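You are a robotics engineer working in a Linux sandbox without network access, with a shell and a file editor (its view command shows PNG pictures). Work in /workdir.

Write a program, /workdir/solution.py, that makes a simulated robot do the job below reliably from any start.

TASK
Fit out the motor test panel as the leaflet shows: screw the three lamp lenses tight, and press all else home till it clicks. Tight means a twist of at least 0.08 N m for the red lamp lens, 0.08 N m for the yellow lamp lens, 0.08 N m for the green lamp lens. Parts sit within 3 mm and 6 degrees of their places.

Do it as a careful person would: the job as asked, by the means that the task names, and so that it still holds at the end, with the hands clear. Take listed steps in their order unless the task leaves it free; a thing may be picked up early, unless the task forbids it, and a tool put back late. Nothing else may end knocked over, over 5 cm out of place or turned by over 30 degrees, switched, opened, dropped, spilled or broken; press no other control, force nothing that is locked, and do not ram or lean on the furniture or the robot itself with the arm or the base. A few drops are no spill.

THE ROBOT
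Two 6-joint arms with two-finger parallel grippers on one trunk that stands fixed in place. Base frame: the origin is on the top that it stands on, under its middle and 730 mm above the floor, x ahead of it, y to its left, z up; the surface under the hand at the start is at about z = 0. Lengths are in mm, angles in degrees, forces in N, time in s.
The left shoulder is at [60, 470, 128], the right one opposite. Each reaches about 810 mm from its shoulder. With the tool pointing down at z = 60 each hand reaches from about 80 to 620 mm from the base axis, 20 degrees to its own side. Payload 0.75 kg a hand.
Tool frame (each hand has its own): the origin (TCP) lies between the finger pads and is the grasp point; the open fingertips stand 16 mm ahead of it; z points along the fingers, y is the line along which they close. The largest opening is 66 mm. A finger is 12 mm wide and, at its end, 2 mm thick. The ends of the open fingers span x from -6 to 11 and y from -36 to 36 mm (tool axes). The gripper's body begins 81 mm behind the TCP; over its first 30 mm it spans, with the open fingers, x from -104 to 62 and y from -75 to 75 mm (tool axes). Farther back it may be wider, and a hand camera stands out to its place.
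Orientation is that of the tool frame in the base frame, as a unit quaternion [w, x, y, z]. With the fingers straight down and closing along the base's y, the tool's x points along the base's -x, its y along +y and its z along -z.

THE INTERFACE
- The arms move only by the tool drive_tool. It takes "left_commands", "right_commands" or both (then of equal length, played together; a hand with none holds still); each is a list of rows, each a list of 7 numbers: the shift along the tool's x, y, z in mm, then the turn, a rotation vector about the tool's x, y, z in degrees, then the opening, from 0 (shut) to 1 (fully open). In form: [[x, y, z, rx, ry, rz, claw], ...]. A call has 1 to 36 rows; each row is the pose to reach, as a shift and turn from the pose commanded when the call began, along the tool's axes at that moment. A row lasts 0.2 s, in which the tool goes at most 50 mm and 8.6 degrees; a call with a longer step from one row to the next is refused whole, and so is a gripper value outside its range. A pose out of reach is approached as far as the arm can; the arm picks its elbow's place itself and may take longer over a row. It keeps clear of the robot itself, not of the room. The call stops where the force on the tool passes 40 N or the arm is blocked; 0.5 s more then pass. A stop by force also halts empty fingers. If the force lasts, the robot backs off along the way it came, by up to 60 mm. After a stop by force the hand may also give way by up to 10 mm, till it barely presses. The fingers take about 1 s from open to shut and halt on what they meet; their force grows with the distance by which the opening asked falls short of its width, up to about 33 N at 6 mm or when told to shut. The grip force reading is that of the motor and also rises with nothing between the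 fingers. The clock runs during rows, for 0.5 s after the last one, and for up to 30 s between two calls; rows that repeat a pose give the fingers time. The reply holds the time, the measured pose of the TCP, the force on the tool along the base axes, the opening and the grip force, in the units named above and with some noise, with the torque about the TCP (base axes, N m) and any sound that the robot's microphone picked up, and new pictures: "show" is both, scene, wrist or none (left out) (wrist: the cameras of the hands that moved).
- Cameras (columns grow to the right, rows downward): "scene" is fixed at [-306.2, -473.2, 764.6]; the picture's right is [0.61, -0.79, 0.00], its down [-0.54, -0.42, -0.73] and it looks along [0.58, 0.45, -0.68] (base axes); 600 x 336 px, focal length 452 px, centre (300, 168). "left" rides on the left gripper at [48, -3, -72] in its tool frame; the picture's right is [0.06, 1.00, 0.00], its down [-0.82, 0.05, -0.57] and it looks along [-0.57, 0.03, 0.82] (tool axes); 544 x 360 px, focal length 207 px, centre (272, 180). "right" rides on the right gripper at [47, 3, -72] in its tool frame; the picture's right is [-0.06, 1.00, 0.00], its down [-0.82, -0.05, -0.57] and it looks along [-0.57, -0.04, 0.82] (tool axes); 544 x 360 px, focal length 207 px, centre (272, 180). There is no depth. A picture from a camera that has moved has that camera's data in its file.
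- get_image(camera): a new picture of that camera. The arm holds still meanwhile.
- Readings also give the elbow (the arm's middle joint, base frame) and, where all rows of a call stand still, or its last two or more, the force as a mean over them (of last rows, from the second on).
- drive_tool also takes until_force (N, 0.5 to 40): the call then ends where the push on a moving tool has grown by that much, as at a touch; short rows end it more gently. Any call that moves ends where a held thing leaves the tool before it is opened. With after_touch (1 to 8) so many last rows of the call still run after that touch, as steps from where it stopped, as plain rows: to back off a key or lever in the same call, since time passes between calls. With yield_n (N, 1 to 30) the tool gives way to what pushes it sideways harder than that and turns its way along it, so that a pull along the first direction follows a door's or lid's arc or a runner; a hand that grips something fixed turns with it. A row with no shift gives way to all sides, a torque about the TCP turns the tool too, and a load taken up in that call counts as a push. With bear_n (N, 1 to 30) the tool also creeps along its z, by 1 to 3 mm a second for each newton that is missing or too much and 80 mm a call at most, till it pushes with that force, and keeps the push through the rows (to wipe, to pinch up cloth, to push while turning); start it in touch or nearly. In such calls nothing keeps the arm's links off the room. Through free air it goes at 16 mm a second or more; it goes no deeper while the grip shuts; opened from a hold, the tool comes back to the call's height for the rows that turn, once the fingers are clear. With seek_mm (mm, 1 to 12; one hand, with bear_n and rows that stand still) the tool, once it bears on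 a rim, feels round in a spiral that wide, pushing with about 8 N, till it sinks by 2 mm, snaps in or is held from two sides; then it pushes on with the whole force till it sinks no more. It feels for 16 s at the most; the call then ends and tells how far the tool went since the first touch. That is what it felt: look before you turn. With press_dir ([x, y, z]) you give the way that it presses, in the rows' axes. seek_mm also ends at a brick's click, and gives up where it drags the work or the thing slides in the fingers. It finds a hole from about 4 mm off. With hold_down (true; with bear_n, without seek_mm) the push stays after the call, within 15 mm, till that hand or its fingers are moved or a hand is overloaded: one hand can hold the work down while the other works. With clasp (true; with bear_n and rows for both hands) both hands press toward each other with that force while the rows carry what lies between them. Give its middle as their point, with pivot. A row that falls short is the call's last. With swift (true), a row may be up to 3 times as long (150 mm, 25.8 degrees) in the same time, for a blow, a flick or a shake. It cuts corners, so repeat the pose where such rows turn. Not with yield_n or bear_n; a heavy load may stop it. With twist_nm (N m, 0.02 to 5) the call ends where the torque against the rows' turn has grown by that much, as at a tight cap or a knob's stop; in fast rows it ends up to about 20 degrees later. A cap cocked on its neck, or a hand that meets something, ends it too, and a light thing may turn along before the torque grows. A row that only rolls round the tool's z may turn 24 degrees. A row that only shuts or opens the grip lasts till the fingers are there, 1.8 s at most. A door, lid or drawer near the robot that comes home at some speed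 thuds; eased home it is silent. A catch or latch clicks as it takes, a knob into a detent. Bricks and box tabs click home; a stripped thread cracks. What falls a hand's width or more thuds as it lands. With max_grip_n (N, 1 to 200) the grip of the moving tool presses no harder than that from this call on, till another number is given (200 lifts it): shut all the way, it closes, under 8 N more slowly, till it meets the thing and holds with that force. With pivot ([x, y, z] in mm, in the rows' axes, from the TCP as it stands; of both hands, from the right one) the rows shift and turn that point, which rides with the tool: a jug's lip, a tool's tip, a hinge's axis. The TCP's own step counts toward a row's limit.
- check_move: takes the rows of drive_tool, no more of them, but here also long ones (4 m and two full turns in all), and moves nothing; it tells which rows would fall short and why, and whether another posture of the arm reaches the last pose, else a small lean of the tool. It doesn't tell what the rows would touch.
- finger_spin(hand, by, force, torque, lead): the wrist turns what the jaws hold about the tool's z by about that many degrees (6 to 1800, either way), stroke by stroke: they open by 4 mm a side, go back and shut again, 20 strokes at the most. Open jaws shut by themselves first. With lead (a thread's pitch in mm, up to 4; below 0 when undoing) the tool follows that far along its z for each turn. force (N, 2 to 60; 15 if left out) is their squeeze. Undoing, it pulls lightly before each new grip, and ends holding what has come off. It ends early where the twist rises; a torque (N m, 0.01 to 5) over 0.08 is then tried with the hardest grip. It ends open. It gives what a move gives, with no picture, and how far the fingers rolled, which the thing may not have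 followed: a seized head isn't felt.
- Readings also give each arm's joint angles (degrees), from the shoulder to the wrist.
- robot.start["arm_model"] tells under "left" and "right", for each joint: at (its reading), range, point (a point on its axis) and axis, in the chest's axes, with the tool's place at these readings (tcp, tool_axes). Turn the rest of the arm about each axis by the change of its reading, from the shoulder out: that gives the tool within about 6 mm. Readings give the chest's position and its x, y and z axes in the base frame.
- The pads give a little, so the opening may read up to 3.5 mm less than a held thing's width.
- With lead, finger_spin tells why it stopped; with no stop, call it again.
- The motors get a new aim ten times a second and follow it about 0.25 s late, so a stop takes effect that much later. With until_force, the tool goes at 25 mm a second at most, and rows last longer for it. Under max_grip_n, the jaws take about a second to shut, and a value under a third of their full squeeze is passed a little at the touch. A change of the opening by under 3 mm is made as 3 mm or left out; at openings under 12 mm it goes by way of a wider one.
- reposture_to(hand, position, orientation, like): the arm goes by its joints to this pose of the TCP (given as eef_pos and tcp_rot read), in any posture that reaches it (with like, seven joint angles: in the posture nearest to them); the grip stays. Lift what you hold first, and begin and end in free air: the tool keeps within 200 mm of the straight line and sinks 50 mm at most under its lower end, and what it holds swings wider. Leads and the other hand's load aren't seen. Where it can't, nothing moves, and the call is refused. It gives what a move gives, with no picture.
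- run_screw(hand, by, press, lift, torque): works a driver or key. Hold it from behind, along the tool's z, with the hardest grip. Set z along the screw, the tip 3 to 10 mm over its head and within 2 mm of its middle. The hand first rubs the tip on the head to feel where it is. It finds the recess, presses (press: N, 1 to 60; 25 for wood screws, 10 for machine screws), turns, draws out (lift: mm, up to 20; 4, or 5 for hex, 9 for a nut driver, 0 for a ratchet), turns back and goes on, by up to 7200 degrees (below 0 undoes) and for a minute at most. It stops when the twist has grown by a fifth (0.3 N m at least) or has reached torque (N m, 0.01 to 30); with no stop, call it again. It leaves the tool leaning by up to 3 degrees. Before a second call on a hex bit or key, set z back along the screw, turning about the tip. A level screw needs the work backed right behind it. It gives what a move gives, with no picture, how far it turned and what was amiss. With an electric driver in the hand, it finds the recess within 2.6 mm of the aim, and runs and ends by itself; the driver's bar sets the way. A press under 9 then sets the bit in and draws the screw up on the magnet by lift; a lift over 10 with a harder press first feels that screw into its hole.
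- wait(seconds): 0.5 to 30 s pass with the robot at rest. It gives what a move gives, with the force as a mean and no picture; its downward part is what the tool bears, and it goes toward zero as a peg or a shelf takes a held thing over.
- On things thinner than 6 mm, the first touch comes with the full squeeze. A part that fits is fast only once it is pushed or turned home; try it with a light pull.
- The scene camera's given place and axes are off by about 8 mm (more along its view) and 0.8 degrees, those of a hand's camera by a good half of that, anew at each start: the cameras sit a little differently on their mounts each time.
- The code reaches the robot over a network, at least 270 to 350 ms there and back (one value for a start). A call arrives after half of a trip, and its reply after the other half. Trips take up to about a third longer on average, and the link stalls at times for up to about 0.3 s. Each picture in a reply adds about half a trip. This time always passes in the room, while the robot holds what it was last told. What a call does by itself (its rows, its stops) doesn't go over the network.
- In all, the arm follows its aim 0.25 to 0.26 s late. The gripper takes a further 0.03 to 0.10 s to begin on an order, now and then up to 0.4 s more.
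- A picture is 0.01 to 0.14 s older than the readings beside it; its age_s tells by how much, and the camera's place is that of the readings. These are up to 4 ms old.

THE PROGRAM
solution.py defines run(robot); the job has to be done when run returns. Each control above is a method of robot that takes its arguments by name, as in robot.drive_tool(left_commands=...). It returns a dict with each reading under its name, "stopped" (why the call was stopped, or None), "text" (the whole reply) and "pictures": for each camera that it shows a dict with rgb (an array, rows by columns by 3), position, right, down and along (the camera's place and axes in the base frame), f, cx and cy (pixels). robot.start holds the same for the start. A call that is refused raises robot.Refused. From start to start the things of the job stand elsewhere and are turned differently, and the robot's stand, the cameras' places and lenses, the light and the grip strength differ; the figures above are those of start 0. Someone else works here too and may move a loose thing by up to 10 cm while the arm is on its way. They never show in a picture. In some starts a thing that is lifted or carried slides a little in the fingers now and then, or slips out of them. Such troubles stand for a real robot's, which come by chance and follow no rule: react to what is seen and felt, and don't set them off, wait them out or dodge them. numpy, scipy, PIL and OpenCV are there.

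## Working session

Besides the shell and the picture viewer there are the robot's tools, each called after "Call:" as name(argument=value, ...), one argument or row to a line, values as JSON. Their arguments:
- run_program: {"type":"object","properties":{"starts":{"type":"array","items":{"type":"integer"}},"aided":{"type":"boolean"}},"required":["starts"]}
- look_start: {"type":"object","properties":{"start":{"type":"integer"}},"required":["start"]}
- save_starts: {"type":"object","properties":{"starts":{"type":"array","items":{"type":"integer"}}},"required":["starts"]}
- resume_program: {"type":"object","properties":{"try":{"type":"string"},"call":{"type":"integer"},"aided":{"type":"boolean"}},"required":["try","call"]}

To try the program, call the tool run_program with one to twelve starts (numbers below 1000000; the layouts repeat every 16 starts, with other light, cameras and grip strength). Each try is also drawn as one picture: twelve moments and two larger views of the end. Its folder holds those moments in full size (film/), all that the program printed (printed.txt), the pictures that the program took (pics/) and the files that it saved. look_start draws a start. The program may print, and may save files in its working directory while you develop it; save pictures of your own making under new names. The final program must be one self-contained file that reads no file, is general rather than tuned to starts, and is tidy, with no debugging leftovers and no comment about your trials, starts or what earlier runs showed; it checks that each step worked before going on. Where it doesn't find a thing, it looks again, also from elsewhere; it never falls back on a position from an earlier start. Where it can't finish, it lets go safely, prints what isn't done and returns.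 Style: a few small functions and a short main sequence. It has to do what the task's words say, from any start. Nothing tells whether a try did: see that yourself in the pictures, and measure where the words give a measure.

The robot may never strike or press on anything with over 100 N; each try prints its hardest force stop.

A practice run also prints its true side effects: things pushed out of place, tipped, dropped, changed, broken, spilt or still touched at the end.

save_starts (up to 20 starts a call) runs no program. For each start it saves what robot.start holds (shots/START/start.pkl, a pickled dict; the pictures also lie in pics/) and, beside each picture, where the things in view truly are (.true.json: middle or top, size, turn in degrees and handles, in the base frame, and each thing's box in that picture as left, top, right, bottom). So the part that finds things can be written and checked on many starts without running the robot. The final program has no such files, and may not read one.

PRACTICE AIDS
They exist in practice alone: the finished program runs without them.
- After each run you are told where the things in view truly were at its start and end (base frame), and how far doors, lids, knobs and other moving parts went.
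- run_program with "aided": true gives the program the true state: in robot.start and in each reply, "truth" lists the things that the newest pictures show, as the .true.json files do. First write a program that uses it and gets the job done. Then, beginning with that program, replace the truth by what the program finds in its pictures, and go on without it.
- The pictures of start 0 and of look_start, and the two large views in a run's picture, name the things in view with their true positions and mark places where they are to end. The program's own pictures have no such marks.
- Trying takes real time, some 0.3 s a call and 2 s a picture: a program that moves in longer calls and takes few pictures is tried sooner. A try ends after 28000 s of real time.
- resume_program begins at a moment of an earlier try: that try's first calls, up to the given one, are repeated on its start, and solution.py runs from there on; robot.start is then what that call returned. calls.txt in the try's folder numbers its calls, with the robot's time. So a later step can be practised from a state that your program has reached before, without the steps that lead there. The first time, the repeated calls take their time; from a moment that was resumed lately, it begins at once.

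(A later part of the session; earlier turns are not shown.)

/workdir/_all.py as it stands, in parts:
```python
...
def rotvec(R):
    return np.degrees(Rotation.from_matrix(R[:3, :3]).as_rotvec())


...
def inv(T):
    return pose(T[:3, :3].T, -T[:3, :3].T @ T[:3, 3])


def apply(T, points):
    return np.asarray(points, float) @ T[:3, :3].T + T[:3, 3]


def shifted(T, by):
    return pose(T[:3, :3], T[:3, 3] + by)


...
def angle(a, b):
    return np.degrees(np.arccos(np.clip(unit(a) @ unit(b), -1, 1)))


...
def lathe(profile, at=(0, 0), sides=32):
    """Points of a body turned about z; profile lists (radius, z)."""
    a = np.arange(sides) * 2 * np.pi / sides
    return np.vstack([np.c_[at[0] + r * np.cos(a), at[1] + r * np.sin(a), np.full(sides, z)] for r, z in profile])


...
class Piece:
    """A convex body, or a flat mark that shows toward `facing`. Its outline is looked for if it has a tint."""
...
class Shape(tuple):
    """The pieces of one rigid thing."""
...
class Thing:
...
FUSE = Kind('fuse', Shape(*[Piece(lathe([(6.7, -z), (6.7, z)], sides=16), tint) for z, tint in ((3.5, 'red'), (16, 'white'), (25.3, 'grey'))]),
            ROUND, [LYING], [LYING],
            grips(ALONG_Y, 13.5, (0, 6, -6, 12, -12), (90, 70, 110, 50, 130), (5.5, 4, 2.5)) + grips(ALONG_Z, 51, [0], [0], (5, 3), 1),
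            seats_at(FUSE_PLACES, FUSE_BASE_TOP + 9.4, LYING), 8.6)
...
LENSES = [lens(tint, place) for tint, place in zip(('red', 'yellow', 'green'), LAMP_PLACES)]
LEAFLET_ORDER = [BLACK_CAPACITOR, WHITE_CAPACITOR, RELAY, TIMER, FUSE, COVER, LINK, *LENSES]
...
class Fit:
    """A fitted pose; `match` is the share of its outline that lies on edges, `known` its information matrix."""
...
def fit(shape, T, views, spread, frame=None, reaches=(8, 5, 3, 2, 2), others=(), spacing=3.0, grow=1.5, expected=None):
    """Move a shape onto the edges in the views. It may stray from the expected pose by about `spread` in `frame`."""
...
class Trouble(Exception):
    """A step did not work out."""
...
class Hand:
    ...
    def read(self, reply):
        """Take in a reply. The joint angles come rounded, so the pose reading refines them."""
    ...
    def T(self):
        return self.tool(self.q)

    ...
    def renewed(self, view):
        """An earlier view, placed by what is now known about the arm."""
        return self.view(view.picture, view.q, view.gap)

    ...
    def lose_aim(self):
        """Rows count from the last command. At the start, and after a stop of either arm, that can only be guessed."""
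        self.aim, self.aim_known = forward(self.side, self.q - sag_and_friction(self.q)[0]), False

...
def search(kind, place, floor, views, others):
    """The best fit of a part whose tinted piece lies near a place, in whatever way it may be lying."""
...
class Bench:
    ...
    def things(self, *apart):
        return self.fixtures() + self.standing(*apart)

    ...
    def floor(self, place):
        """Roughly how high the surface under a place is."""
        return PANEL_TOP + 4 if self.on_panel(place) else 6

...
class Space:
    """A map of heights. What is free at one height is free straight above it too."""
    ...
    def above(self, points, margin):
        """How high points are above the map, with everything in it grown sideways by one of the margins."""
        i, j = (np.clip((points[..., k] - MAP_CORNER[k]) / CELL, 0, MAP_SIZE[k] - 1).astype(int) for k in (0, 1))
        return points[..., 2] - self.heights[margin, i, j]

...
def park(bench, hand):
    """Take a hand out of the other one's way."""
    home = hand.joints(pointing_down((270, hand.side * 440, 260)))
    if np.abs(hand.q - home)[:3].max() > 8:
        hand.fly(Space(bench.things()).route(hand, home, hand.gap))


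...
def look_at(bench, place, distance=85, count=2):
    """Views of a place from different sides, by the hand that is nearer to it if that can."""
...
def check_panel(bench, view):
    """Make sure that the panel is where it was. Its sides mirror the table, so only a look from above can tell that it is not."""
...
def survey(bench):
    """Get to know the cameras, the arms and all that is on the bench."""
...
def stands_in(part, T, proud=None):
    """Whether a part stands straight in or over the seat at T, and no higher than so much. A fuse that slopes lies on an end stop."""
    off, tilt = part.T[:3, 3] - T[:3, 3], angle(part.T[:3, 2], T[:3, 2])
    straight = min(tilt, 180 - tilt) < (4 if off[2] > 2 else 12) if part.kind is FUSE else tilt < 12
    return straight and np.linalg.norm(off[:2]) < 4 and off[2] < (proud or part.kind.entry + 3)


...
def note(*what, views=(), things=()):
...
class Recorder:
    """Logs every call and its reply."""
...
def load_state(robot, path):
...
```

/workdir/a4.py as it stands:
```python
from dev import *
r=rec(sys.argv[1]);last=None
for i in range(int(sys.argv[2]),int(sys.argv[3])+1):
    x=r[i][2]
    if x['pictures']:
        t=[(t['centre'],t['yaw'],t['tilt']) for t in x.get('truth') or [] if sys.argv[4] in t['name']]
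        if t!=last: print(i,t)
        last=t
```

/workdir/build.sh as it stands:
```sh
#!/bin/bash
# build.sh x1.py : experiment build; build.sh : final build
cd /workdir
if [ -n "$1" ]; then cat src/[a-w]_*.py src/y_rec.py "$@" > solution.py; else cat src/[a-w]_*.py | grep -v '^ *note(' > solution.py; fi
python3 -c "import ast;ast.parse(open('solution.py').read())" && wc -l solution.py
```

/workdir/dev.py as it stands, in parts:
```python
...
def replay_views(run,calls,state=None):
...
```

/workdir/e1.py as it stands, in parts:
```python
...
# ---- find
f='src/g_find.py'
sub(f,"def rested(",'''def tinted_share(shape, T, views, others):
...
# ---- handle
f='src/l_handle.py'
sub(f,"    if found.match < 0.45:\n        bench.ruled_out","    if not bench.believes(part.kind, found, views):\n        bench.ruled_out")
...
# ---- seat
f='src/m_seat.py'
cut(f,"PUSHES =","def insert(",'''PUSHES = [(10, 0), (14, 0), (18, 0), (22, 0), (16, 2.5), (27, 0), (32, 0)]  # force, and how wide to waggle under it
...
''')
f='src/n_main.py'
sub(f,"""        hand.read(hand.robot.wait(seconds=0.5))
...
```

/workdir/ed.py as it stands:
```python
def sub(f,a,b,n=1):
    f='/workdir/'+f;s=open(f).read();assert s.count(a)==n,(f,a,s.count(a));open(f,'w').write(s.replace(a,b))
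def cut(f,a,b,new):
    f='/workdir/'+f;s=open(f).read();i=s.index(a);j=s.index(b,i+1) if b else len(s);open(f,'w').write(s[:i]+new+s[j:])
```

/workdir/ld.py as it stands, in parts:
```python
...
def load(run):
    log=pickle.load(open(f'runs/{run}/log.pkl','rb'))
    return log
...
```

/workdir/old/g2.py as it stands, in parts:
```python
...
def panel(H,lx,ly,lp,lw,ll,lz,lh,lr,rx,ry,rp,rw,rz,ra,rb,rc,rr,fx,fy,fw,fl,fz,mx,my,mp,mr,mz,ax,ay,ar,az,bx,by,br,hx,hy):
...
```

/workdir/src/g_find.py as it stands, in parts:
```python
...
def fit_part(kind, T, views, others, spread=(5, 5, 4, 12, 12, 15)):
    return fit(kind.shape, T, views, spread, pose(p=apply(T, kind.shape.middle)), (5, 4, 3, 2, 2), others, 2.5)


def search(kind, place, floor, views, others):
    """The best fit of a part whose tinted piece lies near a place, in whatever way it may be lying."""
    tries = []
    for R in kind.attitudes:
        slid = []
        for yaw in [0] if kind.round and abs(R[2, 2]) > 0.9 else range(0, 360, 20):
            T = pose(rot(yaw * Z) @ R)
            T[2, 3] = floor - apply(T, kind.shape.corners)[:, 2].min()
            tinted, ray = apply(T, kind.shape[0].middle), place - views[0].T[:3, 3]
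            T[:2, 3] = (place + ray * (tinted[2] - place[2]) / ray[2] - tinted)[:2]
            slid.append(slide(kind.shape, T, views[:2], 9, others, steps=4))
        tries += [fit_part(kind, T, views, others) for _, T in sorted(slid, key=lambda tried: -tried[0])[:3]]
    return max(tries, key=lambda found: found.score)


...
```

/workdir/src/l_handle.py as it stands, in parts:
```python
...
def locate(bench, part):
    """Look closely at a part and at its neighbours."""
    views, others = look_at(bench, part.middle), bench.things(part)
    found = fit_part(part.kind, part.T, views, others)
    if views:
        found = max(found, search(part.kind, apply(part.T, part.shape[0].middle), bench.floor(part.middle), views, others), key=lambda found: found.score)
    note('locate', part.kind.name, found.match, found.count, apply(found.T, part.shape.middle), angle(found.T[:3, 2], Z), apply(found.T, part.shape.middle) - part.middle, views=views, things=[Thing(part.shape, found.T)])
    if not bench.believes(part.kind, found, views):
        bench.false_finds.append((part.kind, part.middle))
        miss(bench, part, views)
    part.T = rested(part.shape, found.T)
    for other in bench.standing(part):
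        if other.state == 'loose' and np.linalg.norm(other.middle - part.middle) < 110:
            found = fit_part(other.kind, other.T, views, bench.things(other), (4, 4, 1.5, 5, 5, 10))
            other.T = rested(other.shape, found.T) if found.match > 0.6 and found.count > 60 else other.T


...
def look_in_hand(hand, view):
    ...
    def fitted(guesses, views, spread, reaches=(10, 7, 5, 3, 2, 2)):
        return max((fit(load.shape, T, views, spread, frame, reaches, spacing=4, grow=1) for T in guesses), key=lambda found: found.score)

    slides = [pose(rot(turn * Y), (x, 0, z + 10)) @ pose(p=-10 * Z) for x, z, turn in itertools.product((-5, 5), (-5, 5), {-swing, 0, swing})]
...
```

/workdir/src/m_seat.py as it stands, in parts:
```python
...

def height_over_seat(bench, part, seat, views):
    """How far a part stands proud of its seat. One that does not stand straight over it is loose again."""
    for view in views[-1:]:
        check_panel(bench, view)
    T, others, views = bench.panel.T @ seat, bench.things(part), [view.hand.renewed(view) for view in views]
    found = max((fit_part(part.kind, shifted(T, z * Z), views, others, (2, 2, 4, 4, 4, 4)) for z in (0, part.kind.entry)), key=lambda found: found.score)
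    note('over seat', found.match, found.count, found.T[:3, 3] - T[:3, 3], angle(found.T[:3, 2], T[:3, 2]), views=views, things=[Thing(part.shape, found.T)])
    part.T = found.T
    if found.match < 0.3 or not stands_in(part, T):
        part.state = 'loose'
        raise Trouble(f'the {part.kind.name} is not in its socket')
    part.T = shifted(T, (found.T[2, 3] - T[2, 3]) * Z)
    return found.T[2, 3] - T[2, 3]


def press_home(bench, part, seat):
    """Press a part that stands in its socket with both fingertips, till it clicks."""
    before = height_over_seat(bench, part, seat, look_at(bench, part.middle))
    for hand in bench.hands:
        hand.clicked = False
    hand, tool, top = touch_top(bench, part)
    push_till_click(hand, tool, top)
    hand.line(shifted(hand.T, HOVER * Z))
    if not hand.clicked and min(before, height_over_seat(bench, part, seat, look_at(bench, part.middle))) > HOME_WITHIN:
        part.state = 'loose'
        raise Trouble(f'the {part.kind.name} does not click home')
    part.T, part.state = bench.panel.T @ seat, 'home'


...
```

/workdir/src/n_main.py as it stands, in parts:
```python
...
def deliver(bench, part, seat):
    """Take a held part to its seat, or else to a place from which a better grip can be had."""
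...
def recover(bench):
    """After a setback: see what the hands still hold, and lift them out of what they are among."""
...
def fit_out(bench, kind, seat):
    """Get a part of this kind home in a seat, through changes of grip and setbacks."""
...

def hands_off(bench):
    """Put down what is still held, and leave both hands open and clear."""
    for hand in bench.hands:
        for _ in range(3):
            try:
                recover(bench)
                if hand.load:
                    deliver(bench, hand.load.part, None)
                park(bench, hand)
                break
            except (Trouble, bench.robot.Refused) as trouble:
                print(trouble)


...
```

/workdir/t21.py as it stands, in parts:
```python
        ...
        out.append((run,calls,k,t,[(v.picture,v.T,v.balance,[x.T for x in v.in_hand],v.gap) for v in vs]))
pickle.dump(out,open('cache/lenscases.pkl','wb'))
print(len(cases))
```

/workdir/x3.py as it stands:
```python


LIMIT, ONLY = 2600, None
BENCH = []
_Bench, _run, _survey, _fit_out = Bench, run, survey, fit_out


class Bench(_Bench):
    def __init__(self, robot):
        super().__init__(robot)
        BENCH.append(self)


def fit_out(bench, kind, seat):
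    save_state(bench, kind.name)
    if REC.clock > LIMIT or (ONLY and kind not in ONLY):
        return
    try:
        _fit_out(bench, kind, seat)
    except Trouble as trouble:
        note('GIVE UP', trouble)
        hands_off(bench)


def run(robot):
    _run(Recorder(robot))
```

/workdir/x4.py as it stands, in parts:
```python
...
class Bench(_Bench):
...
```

```bash
cd /workdir; python3 - <<'EOF'
from ed import *
sub('src/l_handle.py','''        return max((fit(load.shape, T, views, spread, frame, reaches, spacing=4, grow=1) for T in guesses), key=lambda found: found.score)
''','''        tries = [fit(load.shape, T, views, spread, frame, reaches, spacing=4, grow=1) for T in guesses]
        return max(tries, key=lambda found: found.score - 0.3 * abs(rotvec(found.T @ inv(load.T))[1]))
''')
EOF
cat > t24.py <<'EOF'
from dev import *
cases=pickle.load(open('cache/lenscases.pkl','rb'))
def shape(tint,r):
    profile = [(12.5, 0), (13.4, 16.7), (12.9, 19), (11.6, 21.1), (9.45, 22.9), (6.7, 24.3), (3.5, 25.1), (0.7, 25.4)]
    return Shape(Piece(lathe(profile, sides=24), tint), Piece(lathe([(r, -0.1)], sides=24), 'dark', -Z))
import copy
for run,calls,k,t,_ in cases:
    B,vs,r=replay_views(run,calls)
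    part=[p for p in B.parts if p.kind is LENSES[k]][0]
    place=np.array(t['centre'],float)
    others=B.things(part); sp=Space(others)
    line='%s %s tilt %.0f z %.1f:'%(run,calls,t['tilt'],place[2])
    for rad in (9.6,9.0,8.5):
        kind=copy.copy(LENSES[k]); kind.shape=shape(['red','yellow','green'][k],rad)
        line+=' | r%.1f'%rad
        for R in LENSES[k].attitudes:
            kind.attitudes=[R]
            f=search(kind,place,B.floor(place),vs,others)
            line+='  %.0f/%d a%.0f fl%.1f'%(f.score,f.count,angle(f.T[:3,2],Z),sp.above(apply(f.T,kind.shape.corners),0).min())
    print(line,flush=True)
EOF
time python3 t24.py
```

```text
011_start48 [375, 376] tilt 90 z 13.0: | r9.6  25/106 a2 fl-25.4  47/113 a91 fl-20.3  -9/188 a171 fl-14.7 | r9.0  25/106 a2 fl-25.4  47/113 a91 fl-20.3  -11/184 a170 fl-15.0 | r8.5  25/106 a2 fl-25.4  47/113 a91 fl-20.3  -9/176 a170 fl-18.6
011_start48 [390, 391] tilt 90 z 22.0: | r9.6  18/71 a2 fl0.2  49/113 a91 fl1.2  -4/179 a175 fl-3.3 | r9.0  18/71 a2 fl0.2  49/113 a91 fl1.2  -3/175 a177 fl-3.6 | r8.5  18/71 a2 fl0.2  49/113 a91 fl1.2  -1/171 a176 fl-3.4
011_start56 [424, 425] tilt 24 z 17.0: | r9.6  38/101 a10 fl-2.5  20/108 a100 fl-0.4  11/175 a167 fl3.2 | r9.0  38/101 a10 fl-2.5  20/108 a100 fl-0.4  10/171 a167 fl3.2 | r8.5  38/101 a10 fl-2.5  20/108 a100 fl-0.4  7/168 a167 fl3.5
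011_start57 [405, 406] tilt 25 z 17.0: | r9.6  40/106 a17 fl-0.8  13/112 a91 fl-2.9  -8/189 a163 fl2.4 | r9.0  40/106 a17 fl-0.8  13/112 a91 fl-2.9  -5/183 a162 fl3.0 | r8.5  40/106 a17 fl-0.8  13/112 a91 fl-2.9  -7/179 a163 fl2.8
011_start58 [330, 331] tilt 22 z 17.0: | r9.6  39/97 a20 fl-1.0  19/120 a75 fl-0.1  -3/165 a168 fl-3.2 | r9.0  39/97 a20 fl-1.0  19/120 a75 fl-0.1  -5/175 a169 fl-2.7 | r8.5  39/97 a20 fl-1.0  19/120 a75 fl-0.1  -5/171 a170 fl-2.7
011_start58 [412, 413] tilt 90 z 13.0: | r9.6  18/112 a1 fl6.5  42/115 a90 fl1.4  -3/184 a178 fl1.9 | r9.0  18/112 a1 fl6.5  19/140 a92 fl5.8  -2/179 a177 fl2.0 | r8.5  18/112 a1 fl6.5  19/138 a92 fl5.9  -1/175 a177 fl2.1
011_start58 [499, 500] tilt 90 z 13.0: | r9.6  20/111 a11 fl1.8  53/140 a93 fl0.9  -15/187 a171 fl0.3 | r9.0  20/111 a11 fl1.8  56/138 a94 fl1.1  -15/186 a172 fl3.6 | r8.5  20/111 a11 fl1.8  56/137 a95 fl1.1  -16/182 a172 fl3.9
011_start59 [272, 273] tilt 90 z 13.0: | r9.6  23/106 a3 fl4.1  28/140 a95 fl2.5  -4/177 a175 fl-0.6 | r9.0  23/106 a3 fl4.1  46/132 a92 fl1.3  -3/172 a175 fl-0.7 | r8.5  23/106 a3 fl4.1  47/131 a93 fl1.4  -1/169 a177 fl-0.8
011_start59 [286, 287] tilt 88 z 22.0: | r9.6  24/99 a6 fl1.8  41/108 a91 fl-0.3  2/176 a174 fl-1.5 | r9.0  24/99 a6 fl1.8  41/108 a91 fl-0.3  2/171 a179 fl-1.9 | r8.5  24/99 a6 fl1.8  41/108 a91 fl-0.3  2/168 a178 fl-2.1
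011_start59 [431, 432] tilt 90 z 13.0: | r9.6  16/105 a6 fl0.8  34/136 a91 fl0.9  -15/181 a176 fl0.9 | r9.0  16/105 a6 fl0.8  37/136 a91 fl1.2  -14/176 a174 fl1.2 | r8.5  16/105 a6 fl0.8  39/134 a92 fl1.3  -14/173 a173 fl1.7
011_start60 [519, 520] tilt 173 z 12.0: | r9.6  57/112 a10 fl5.3  17/116 a89 fl5.2  59/188 a171 fl1.4 | r9.0  57/112 a10 fl5.3  17/116 a89 fl5.2  52/182 a173 fl1.8 | r8.5  57/112 a10 fl5.3  17/116 a89 fl5.2  50/179 a172 fl2.0
011_start60 [535, 536] tilt 90 z 22.0: | r9.6  28/111 a5 fl1.5  45/143 a94 fl-0.1  -1/187 a174 fl-2.5 | r9.0  28/111 a5 fl1.5  39/141 a95 fl-0.1  2/182 a174 fl-2.6 | r8.5  28/111 a5 fl1.5  41/140 a94 fl0.5  -2/178 a175 fl-2.7
011_start61 [352, 353] tilt 88 z 13.0: | r9.6  18/101 a4 fl3.1  45/107 a87 fl0.6  -10/170 a174 fl-0.2 | r9.0  18/101 a4 fl3.1  45/107 a87 fl0.6  -3/169 a166 fl1.3 | r8.5  18/101 a4 fl3.1  45/107 a87 fl0.6  -0/166 a165 fl1.6
011_start61 [501, 502] tilt 23 z 17.0: | r9.6  41/95 a24 fl-1.3  21/101 a80 fl-1.3  14/160 a159 fl-5.7 | r9.0  41/95 a24 fl-1.3  21/101 a80 fl-1.3  13/156 a159 fl-5.9 | r8.5  41/95 a24 fl-1.3  12/111 a85 fl2.1  14/152 a159 fl-5.9
011_start63 [393, 394] tilt 90 z 13.0: | r9.6  22/106 a6 fl1.5  47/138 a91 fl1.1  -29/181 a169 fl0.9 | r9.0  22/106 a6 fl1.5  46/136 a91 fl1.1  -26/175 a168 fl0.8 | r8.5  22/106 a6 fl1.5  48/135 a91 fl1.3  -26/172 a169 fl0.9
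013_start64 [639, 640] tilt 90 z 13.0: | r9.6  20/96 a3 fl-8.6  45/126 a94 fl-18.4  -10/169 a165 fl-21.8 | r9.0  20/96 a3 fl-8.6  49/125 a94 fl-18.4  -7/177 a166 fl3.9 | r8.5  20/96 a3 fl-8.6  49/124 a95 fl-18.7  -6/173 a167 fl4.0
013_start64 [653, 654] tilt 88 z 13.0: | r9.6  25/107 a7 fl3.6  28/114 a93 fl4.9  3/181 a174 fl0.6 | r9.0  25/107 a7 fl3.6  28/114 a93 fl4.9  3/175 a174 fl0.5 | r8.5  25/107 a7 fl3.6  28/114 a93 fl4.9  3/171 a174 fl0.6
013_start68 [717, 718] tilt 173 z 12.0: | r9.6  47/102 a13 fl5.4  21/106 a90 fl3.3  57/168 a174 fl0.3 | r9.0  47/102 a13 fl5.4  21/106 a90 fl3.3  51/166 a176 fl0.7 | r8.5  47/102 a13 fl5.4  21/106 a90 fl3.3  39/162 a176 fl2.1
013_start68 [732, 733] tilt 90 z 22.0: | r9.6  28/101 a7 fl2.7  40/130 a96 fl0.4  -1/169 a170 fl-1.3 | r9.0  28/101 a7 fl2.7  41/129 a97 fl0.3  1/164 a170 fl-1.3 | r8.5  28/101 a7 fl2.7  40/129 a98 fl0.4  3/161 a171 fl-1.2
013_start68 [811, 812] tilt 90 z 13.0: | r9.6  26/96 a3 fl3.9  46/124 a89 fl2.2  3/160 a173 fl-0.6 | r9.0  26/96 a3 fl3.9  45/123 a90 fl2.3  9/156 a165 fl1.4 | r8.5  26/96 a3 fl3.9  45/122 a93 fl2.2  8/153 a168 fl0.8
013_start69 [422, 423] tilt 24 z 17.0: | r9.6  28/95 a9 fl-3.2  16/120 a76 fl-2.3  8/174 a159 fl-5.4 | r9.0  28/95 a9 fl-3.2  16/120 a76 fl-2.3  10/170 a159 fl-5.4 | r8.5  28/95 a9 fl-3.2  16/120 a76 fl-2.3  13/166 a157 fl-5.2
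013_start70 [454, 455] tilt 173 z 12.0: | r9.6  51/109 a8 fl5.9  17/114 a87 fl4.8  50/181 a174 fl1.8 | r9.0  51/109 a8 fl5.9  17/114 a87 fl4.8  49/176 a174 fl1.7 | r8.5  51/109 a8 fl5.9  17/114 a87 fl4.8  45/173 a173 fl2.0
013_start79 [348, 349] tilt 90 z 13.0: | r9.6  21/104 a7 fl-0.2  48/110 a90 fl0.3  -8/177 a176 fl-2.2 | r9.0  21/104 a7 fl-0.2  48/110 a90 fl0.3  -6/173 a176 fl-2.3 | r8.5  21/104 a7 fl-0.2  48/110 a90 fl0.3  -5/169 a176 fl-2.2
real	0m41.210s
user	0m39.901s
sys	0m1.064s
```

```bash
cd /workdir; python3 - <<'EOF'
from ed import *
sub('src/g_find.py','''def search(kind, place, floor, views, others):
    """The best fit of a part whose tinted piece lies near a place, in whatever way it may be lying."""
    tries = []
''','''def search(kind, place, floor, views, others, guesses=()):
    """The best fit of a part whose tinted piece lies near a place, in whatever way it may be lying. It should rest on something."""
    space, tries = Space(others), [fit_part(kind, T, views, others) for T in guesses]
''')
sub('src/g_find.py','''        tries += [fit_part(kind, T, views, others) for _, T in sorted(slid, key=lambda tried: -tried[0])[:3]]
    return max(tries, key=lambda found: found.score)
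''','''        tries += [fit_part(kind, T, views, others) for _, T in sorted(slid, key=lambda tried: -tried[0])[:3]]
    return max(tries, key=lambda found: found.score - 0.03 * found.count * max(space.above(apply(found.T, kind.shape.corners), 0).min() - 2.5, 0))
''')
sub('src/l_handle.py','''    views, others = look_at(bench, part.middle), bench.things(part)
    found = fit_part(part.kind, part.T, views, others)
    if views:
        found = max(found, search(part.kind, apply(part.T, part.shape[0].middle), bench.floor(part.middle), views, others), key=lambda found: found.score)
''','''    views, place = look_at(bench, part.middle), apply(part.T, part.shape[0].middle)
    found = search(part.kind, place, bench.floor(place), views, bench.things(part), [part.T]) if views else Fit(part.T)
''')
cut('src/m_seat.py','def height_over_seat','def press_home','''def fit_in_seat(bench, part, seat, views):
    """Fit a part that should stand in or over its seat, after a look whether the panel has stayed."""
    for view in views[-1:]:
        check_panel(bench, view)
    T, others, views = bench.panel.T @ seat, bench.things(part), [view.hand.renewed(view) for view in views]
    found = max((fit_part(part.kind, shifted(T, z * Z), views, others, (2, 2, 4, 4, 4, 4)) for z in (0, part.kind.entry)), key=lambda found: found.score)
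    note('over seat', part.kind.name, found.match, found.count, found.T[:3, 3] - T[:3, 3], angle(found.T[:3, 2], T[:3, 2]), views=views, things=[Thing(part.shape, found.T)])
    return found, T


def height_over_seat(bench, part, seat, views):
    """How far a part stands proud of its seat. One that does not stand straight over it is loose again."""
    found, T = fit_in_seat(bench, part, seat, views)
    part.T = found.T
    if found.match < 0.3 or not stands_in(part, T):
        part.state = 'loose'
        raise Trouble(f'the {part.kind.name} is not in its socket')
    part.T = shifted(T, (found.T[2, 3] - T[2, 3]) * Z)
    return found.T[2, 3] - T[2, 3]


''')
cut('src/n_main.py','def hands_off','def hands_off'[:0] or None,'''def check_over(bench, part):
    """Look whether a part still sits straight and low, and get it home again if it does not."""
    seat = inv(bench.panel.T) @ part.T
    found, T = fit_in_seat(bench, part, seat, look_at(bench, part.middle))
    if found.count > 20 and (found.match < 0.3 or found.T[2, 3] > T[2, 3] + 2.2 or angle(found.T[:3, 2], T[:3, 2]) > 4.5):
        note('KNOCKED', part.kind.name)
        part.state = 'placed'
        fit_out(bench, part.kind, seat)


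def hands_off(bench):
    """Put down what is still held, and leave both hands open and clear."""
    for hand in bench.hands:
        for _ in range(3):
            try:
                recover(bench)
                if hand.load:
                    deliver(bench, hand.load.part, None)
                park(bench, hand)
                break
            except (Trouble, bench.robot.Refused) as trouble:
                print(trouble)


def run(robot):
    bench = Bench(robot)
    try:
        survey(bench)
        for kind in LEAFLET_ORDER:
            for seat in kind.seats:
                fit_out(bench, kind, seat)
        for part in bench.parts:
            if part.kind not in (FUSE, *LENSES):
                check_over(bench, part)
    except (Trouble, robot.Refused) as trouble:
        print(trouble)
    hands_off(bench)
    left = [part.kind.name for part in bench.parts if part.state != 'home']
    print('Not done: ' + ', '.join(left) if left else 'All parts are home and the lenses are tight.')
''')
EOF
cat x4.py | head -30; cat > x6.py <<'EOF'


def run(robot):
    robot = Recorder(robot)
    bench = load_state(robot, '/workdir/runs/013_start69/state_117.pkl')
    for hand in bench.hands:
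        hand.read(robot.start)
        hand.reply = dict(robot.start, pictures={})
        hand.lose_aim()
    for part in bench.parts:
        if part.state == 'home':
            check_over(bench, part)
    for part in bench.parts:
        if part.state == 'home':
            check_over(bench, part)
    hands_off(bench)
EOF
./build.sh x6.py; ls runs/013_start69/; sed -n 112,120p runs/013_start69/calls.txt | cut -c1-150
```

```text
def tight_test(hand, part, tool):
    """turn back in small steps, then on again"""
    if START % 2:
        return ''
    for by in [-1] * 8 + [-2] * 4 + [2] * 4 + [1] * 10:
        twist = hand.roll(by)
        note('  extra', by, -hand.side * hand.q[5], twist + 0.05, hand.reply[hand.name + '_torque'][2], hand.gap)
    return ''


LIMIT, ONLY = 700, LENSES
BENCH = []
_Bench, _run, _survey, _fit_out = Bench, run, survey, fit_out


class Bench(_Bench):
    def __init__(self, robot):
        super().__init__(robot)
        BENCH.append(self)


def fit_out(bench, kind, seat):
    save_state(bench, kind.name)
    if REC.clock > LIMIT or (ONLY and kind not in ONLY):
        return
    try:
        _fit_out(bench, kind, seat)
    except Trouble as trouble:
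1864 solution.py
calls.txt
film
film.png
n
notes.txt
pics
printed.txt
rec.pkl
solution.py
state_117.pkl
state_175.pkl
state_195.pkl
state_218.pkl
state_243.pkl
state_265.pkl
state_284.pkl
state_30.pkl
state_304.pkl
state_323.pkl
state_341.pkl
state_420.pkl
state_490.pkl
state_64.pkl
112 329.6 s drive_tool
113 331.3 s drive_tool
114 333.0 s drive_tool
115 335.1 s drive_tool
116 336.5 s drive_tool
117 338.6 s drive_tool
118 342.2 s drive_tool
119 345.1 s drive_tool
120 347.4 s drive_tool
```

Call:
resume_program(
  try="013_start69",
  call=117,
  aided=true,
)

```text
start 69: the program ran to its end; ended at 411 s after 31 calls; force stops 1, the hardest at 40 N; side effects: none; picture: runs/014_start69/film.png
truly, at the start (base frame, mm): cartridge fuse middle [437.0, 331.0, 7.0], turned 19.0 degrees; cartridge fuse middle [286.0, 445.0, 16.0], turned -31.0 degrees; cartridge fuse middle [240.0, 310.0, 20.0], turned -90.0 degrees; fuse cover middle [380.0, 428.0, 31.0], turned -7.0 degrees; black capacitor middle [308.0, 259.0, 18.0], turned -91.0 degrees; white capacitor middle [198.0, 495.0, 24.0], turned -21.0 degrees; link plug middle [324.0, -269.0, 26.0], turned 98.0 degrees; link plug middle [212.0, -292.0, 16.0], turned -26.0 degrees; link plug middle [417.0, -269.0, 7.0], turned 81.0 degrees; orange relay middle [306.0, -204.0, 26.0], turned 88.0 degrees; blue timer middle [151.0, -223.0, 22.0], turned 175.0 degrees; red lamp lens middle [287.0, -89.0, 22.0], turned -153.0 degrees; yellow lamp lens middle [409.0, -187.0, 17.0], turned 152.0 degrees; green lamp lens middle [276.0, -329.0, 13.0], turned 170.0 degrees; relay board middle [285.0, -195.0, 10.0], turned -90.0 degrees; test panel middle [280.0, 100.0, 26.0], turned -90.0 degrees
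truly, at the end (base frame, mm): cartridge fuse middle [437.0, 331.0, 7.0], turned 19.0 degrees; cartridge fuse middle [286.0, 445.0, 16.0], turned -31.0 degrees; cartridge fuse middle [240.0, 310.0, 20.0], turned -90.0 degrees; fuse cover middle [380.0, 428.0, 31.0], turned -7.0 degrees; black capacitor middle [352.0, 205.0, 62.0], turned 31.0 degrees; white capacitor middle [352.0, 145.0, 58.0], turned -172.0 degrees; link plug middle [324.0, -269.0, 26.0], turned 98.0 degrees; link plug middle [212.0, -292.0, 16.0], turned -26.0 degrees; link plug middle [417.0, -269.0, 7.0], turned 81.0 degrees; orange relay middle [306.0, -204.0, 26.0], turned 88.0 degrees; blue timer middle [151.0, -223.0, 22.0], turned 175.0 degrees; red lamp lens middle [287.0, -89.0, 22.0], turned -153.0 degrees; yellow lamp lens middle [409.0, -187.0, 17.0], turned 152.0 degrees; green lamp lens middle [276.0, -329.0, 13.0], turned 170.0 degrees; fuse board middle [285.0, 395.0, 12.0], turned -90.0 degrees; relay board middle [285.0, -195.0, 10.0], turned -90.0 degrees
```

```bash
cd /workdir; cut -c1-220 runs/014_start69/notes.txt; python3 a4.py 014_start69 0 40 "black capacitor" | tail -20
```

```text
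3 345s panel 0.88 134 [0.33 -0.28 -0.64]
3 345s over seat black capacitor 0.68 392 [-0.55 1.11 2.17] 7.62
3 345s KNOCKED black capacitor
5 350s panel 0.86 121 [-0.12 -0.3 -1.08]
5 350s over seat black capacitor 0.67 396 [-0.63 0.76 2.57] 7.38
9 361s push 10 [3.95 2.37 -1.25 0.21 -0.54 0.16] [9.1 -4.7 14.5]
10 362s push 14 [4.35 3.72 -1.77 0.42 -0.63 0.24] [7.7 -1.7 15.9]
11 364s push 18 [4.66 4.39 -2.13 0.43 -0.78 0.25] [8.5 -0.3 19.1]
12 366s push 22 [4.79 4.63 -2.31 0.41 -0.74 0.23] [10.6 -3.1 25.3]
13 371s push 16 [4.68 4.71 -2.35 0.3 -0.64 0.36] [8.5 -1.4 19. ]
14 373s push 27 [4.8 4.68 -2.6 0.22 -0.73 0.37] [15. -6.6 32.2]
15 374s > drive_tool stopped in row 3 (left hand): the force on the tool passed its limit at 40 N (the readings are from after the stop); the commanded pose is now the measured one
20 384s panel 0.89 404 [0.4 -0.4 0.62]
20 384s over seat black capacitor 0.73 359 [0.74 -0.83 -0.16] 1.06
20 384s HOME black capacitor
22 389s panel 0.88 411 [0.53 -0.6 0.27]
22 389s over seat white capacitor 0.68 177 [0.87 -0.76 0.56] 0.95
24 394s panel 0.86 409 [-0.09 -0.39 -0.1 ]
24 394s over seat black capacitor 0.71 371 [0.25 0.34 -0.15] 0.81
26 399s panel 0.91 499 [0.2 -0.52 0.17]
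26 399s over seat white capacitor 0.74 185 [0.16 -0.41 -0.32] 0.44
2 [([349.0, 203.0, 64.0], 31.0, 8)]
19 [([352.0, 205.0, 62.0], 31.0, 0)]Traceback (most recent call last):
  File "/workdir/a4.py", line 4, in <module>
    x=r[i][2]
      ~^^^
IndexError: list index out of range
```

```bash
cd /workdir; ./build.sh x3.py; rm -rf old/src_015; cp -r src old/src_015; df -h . | tail -1
```

```text
1874 solution.py
/dev/vda        252G  6.3G   75G   8% /
```

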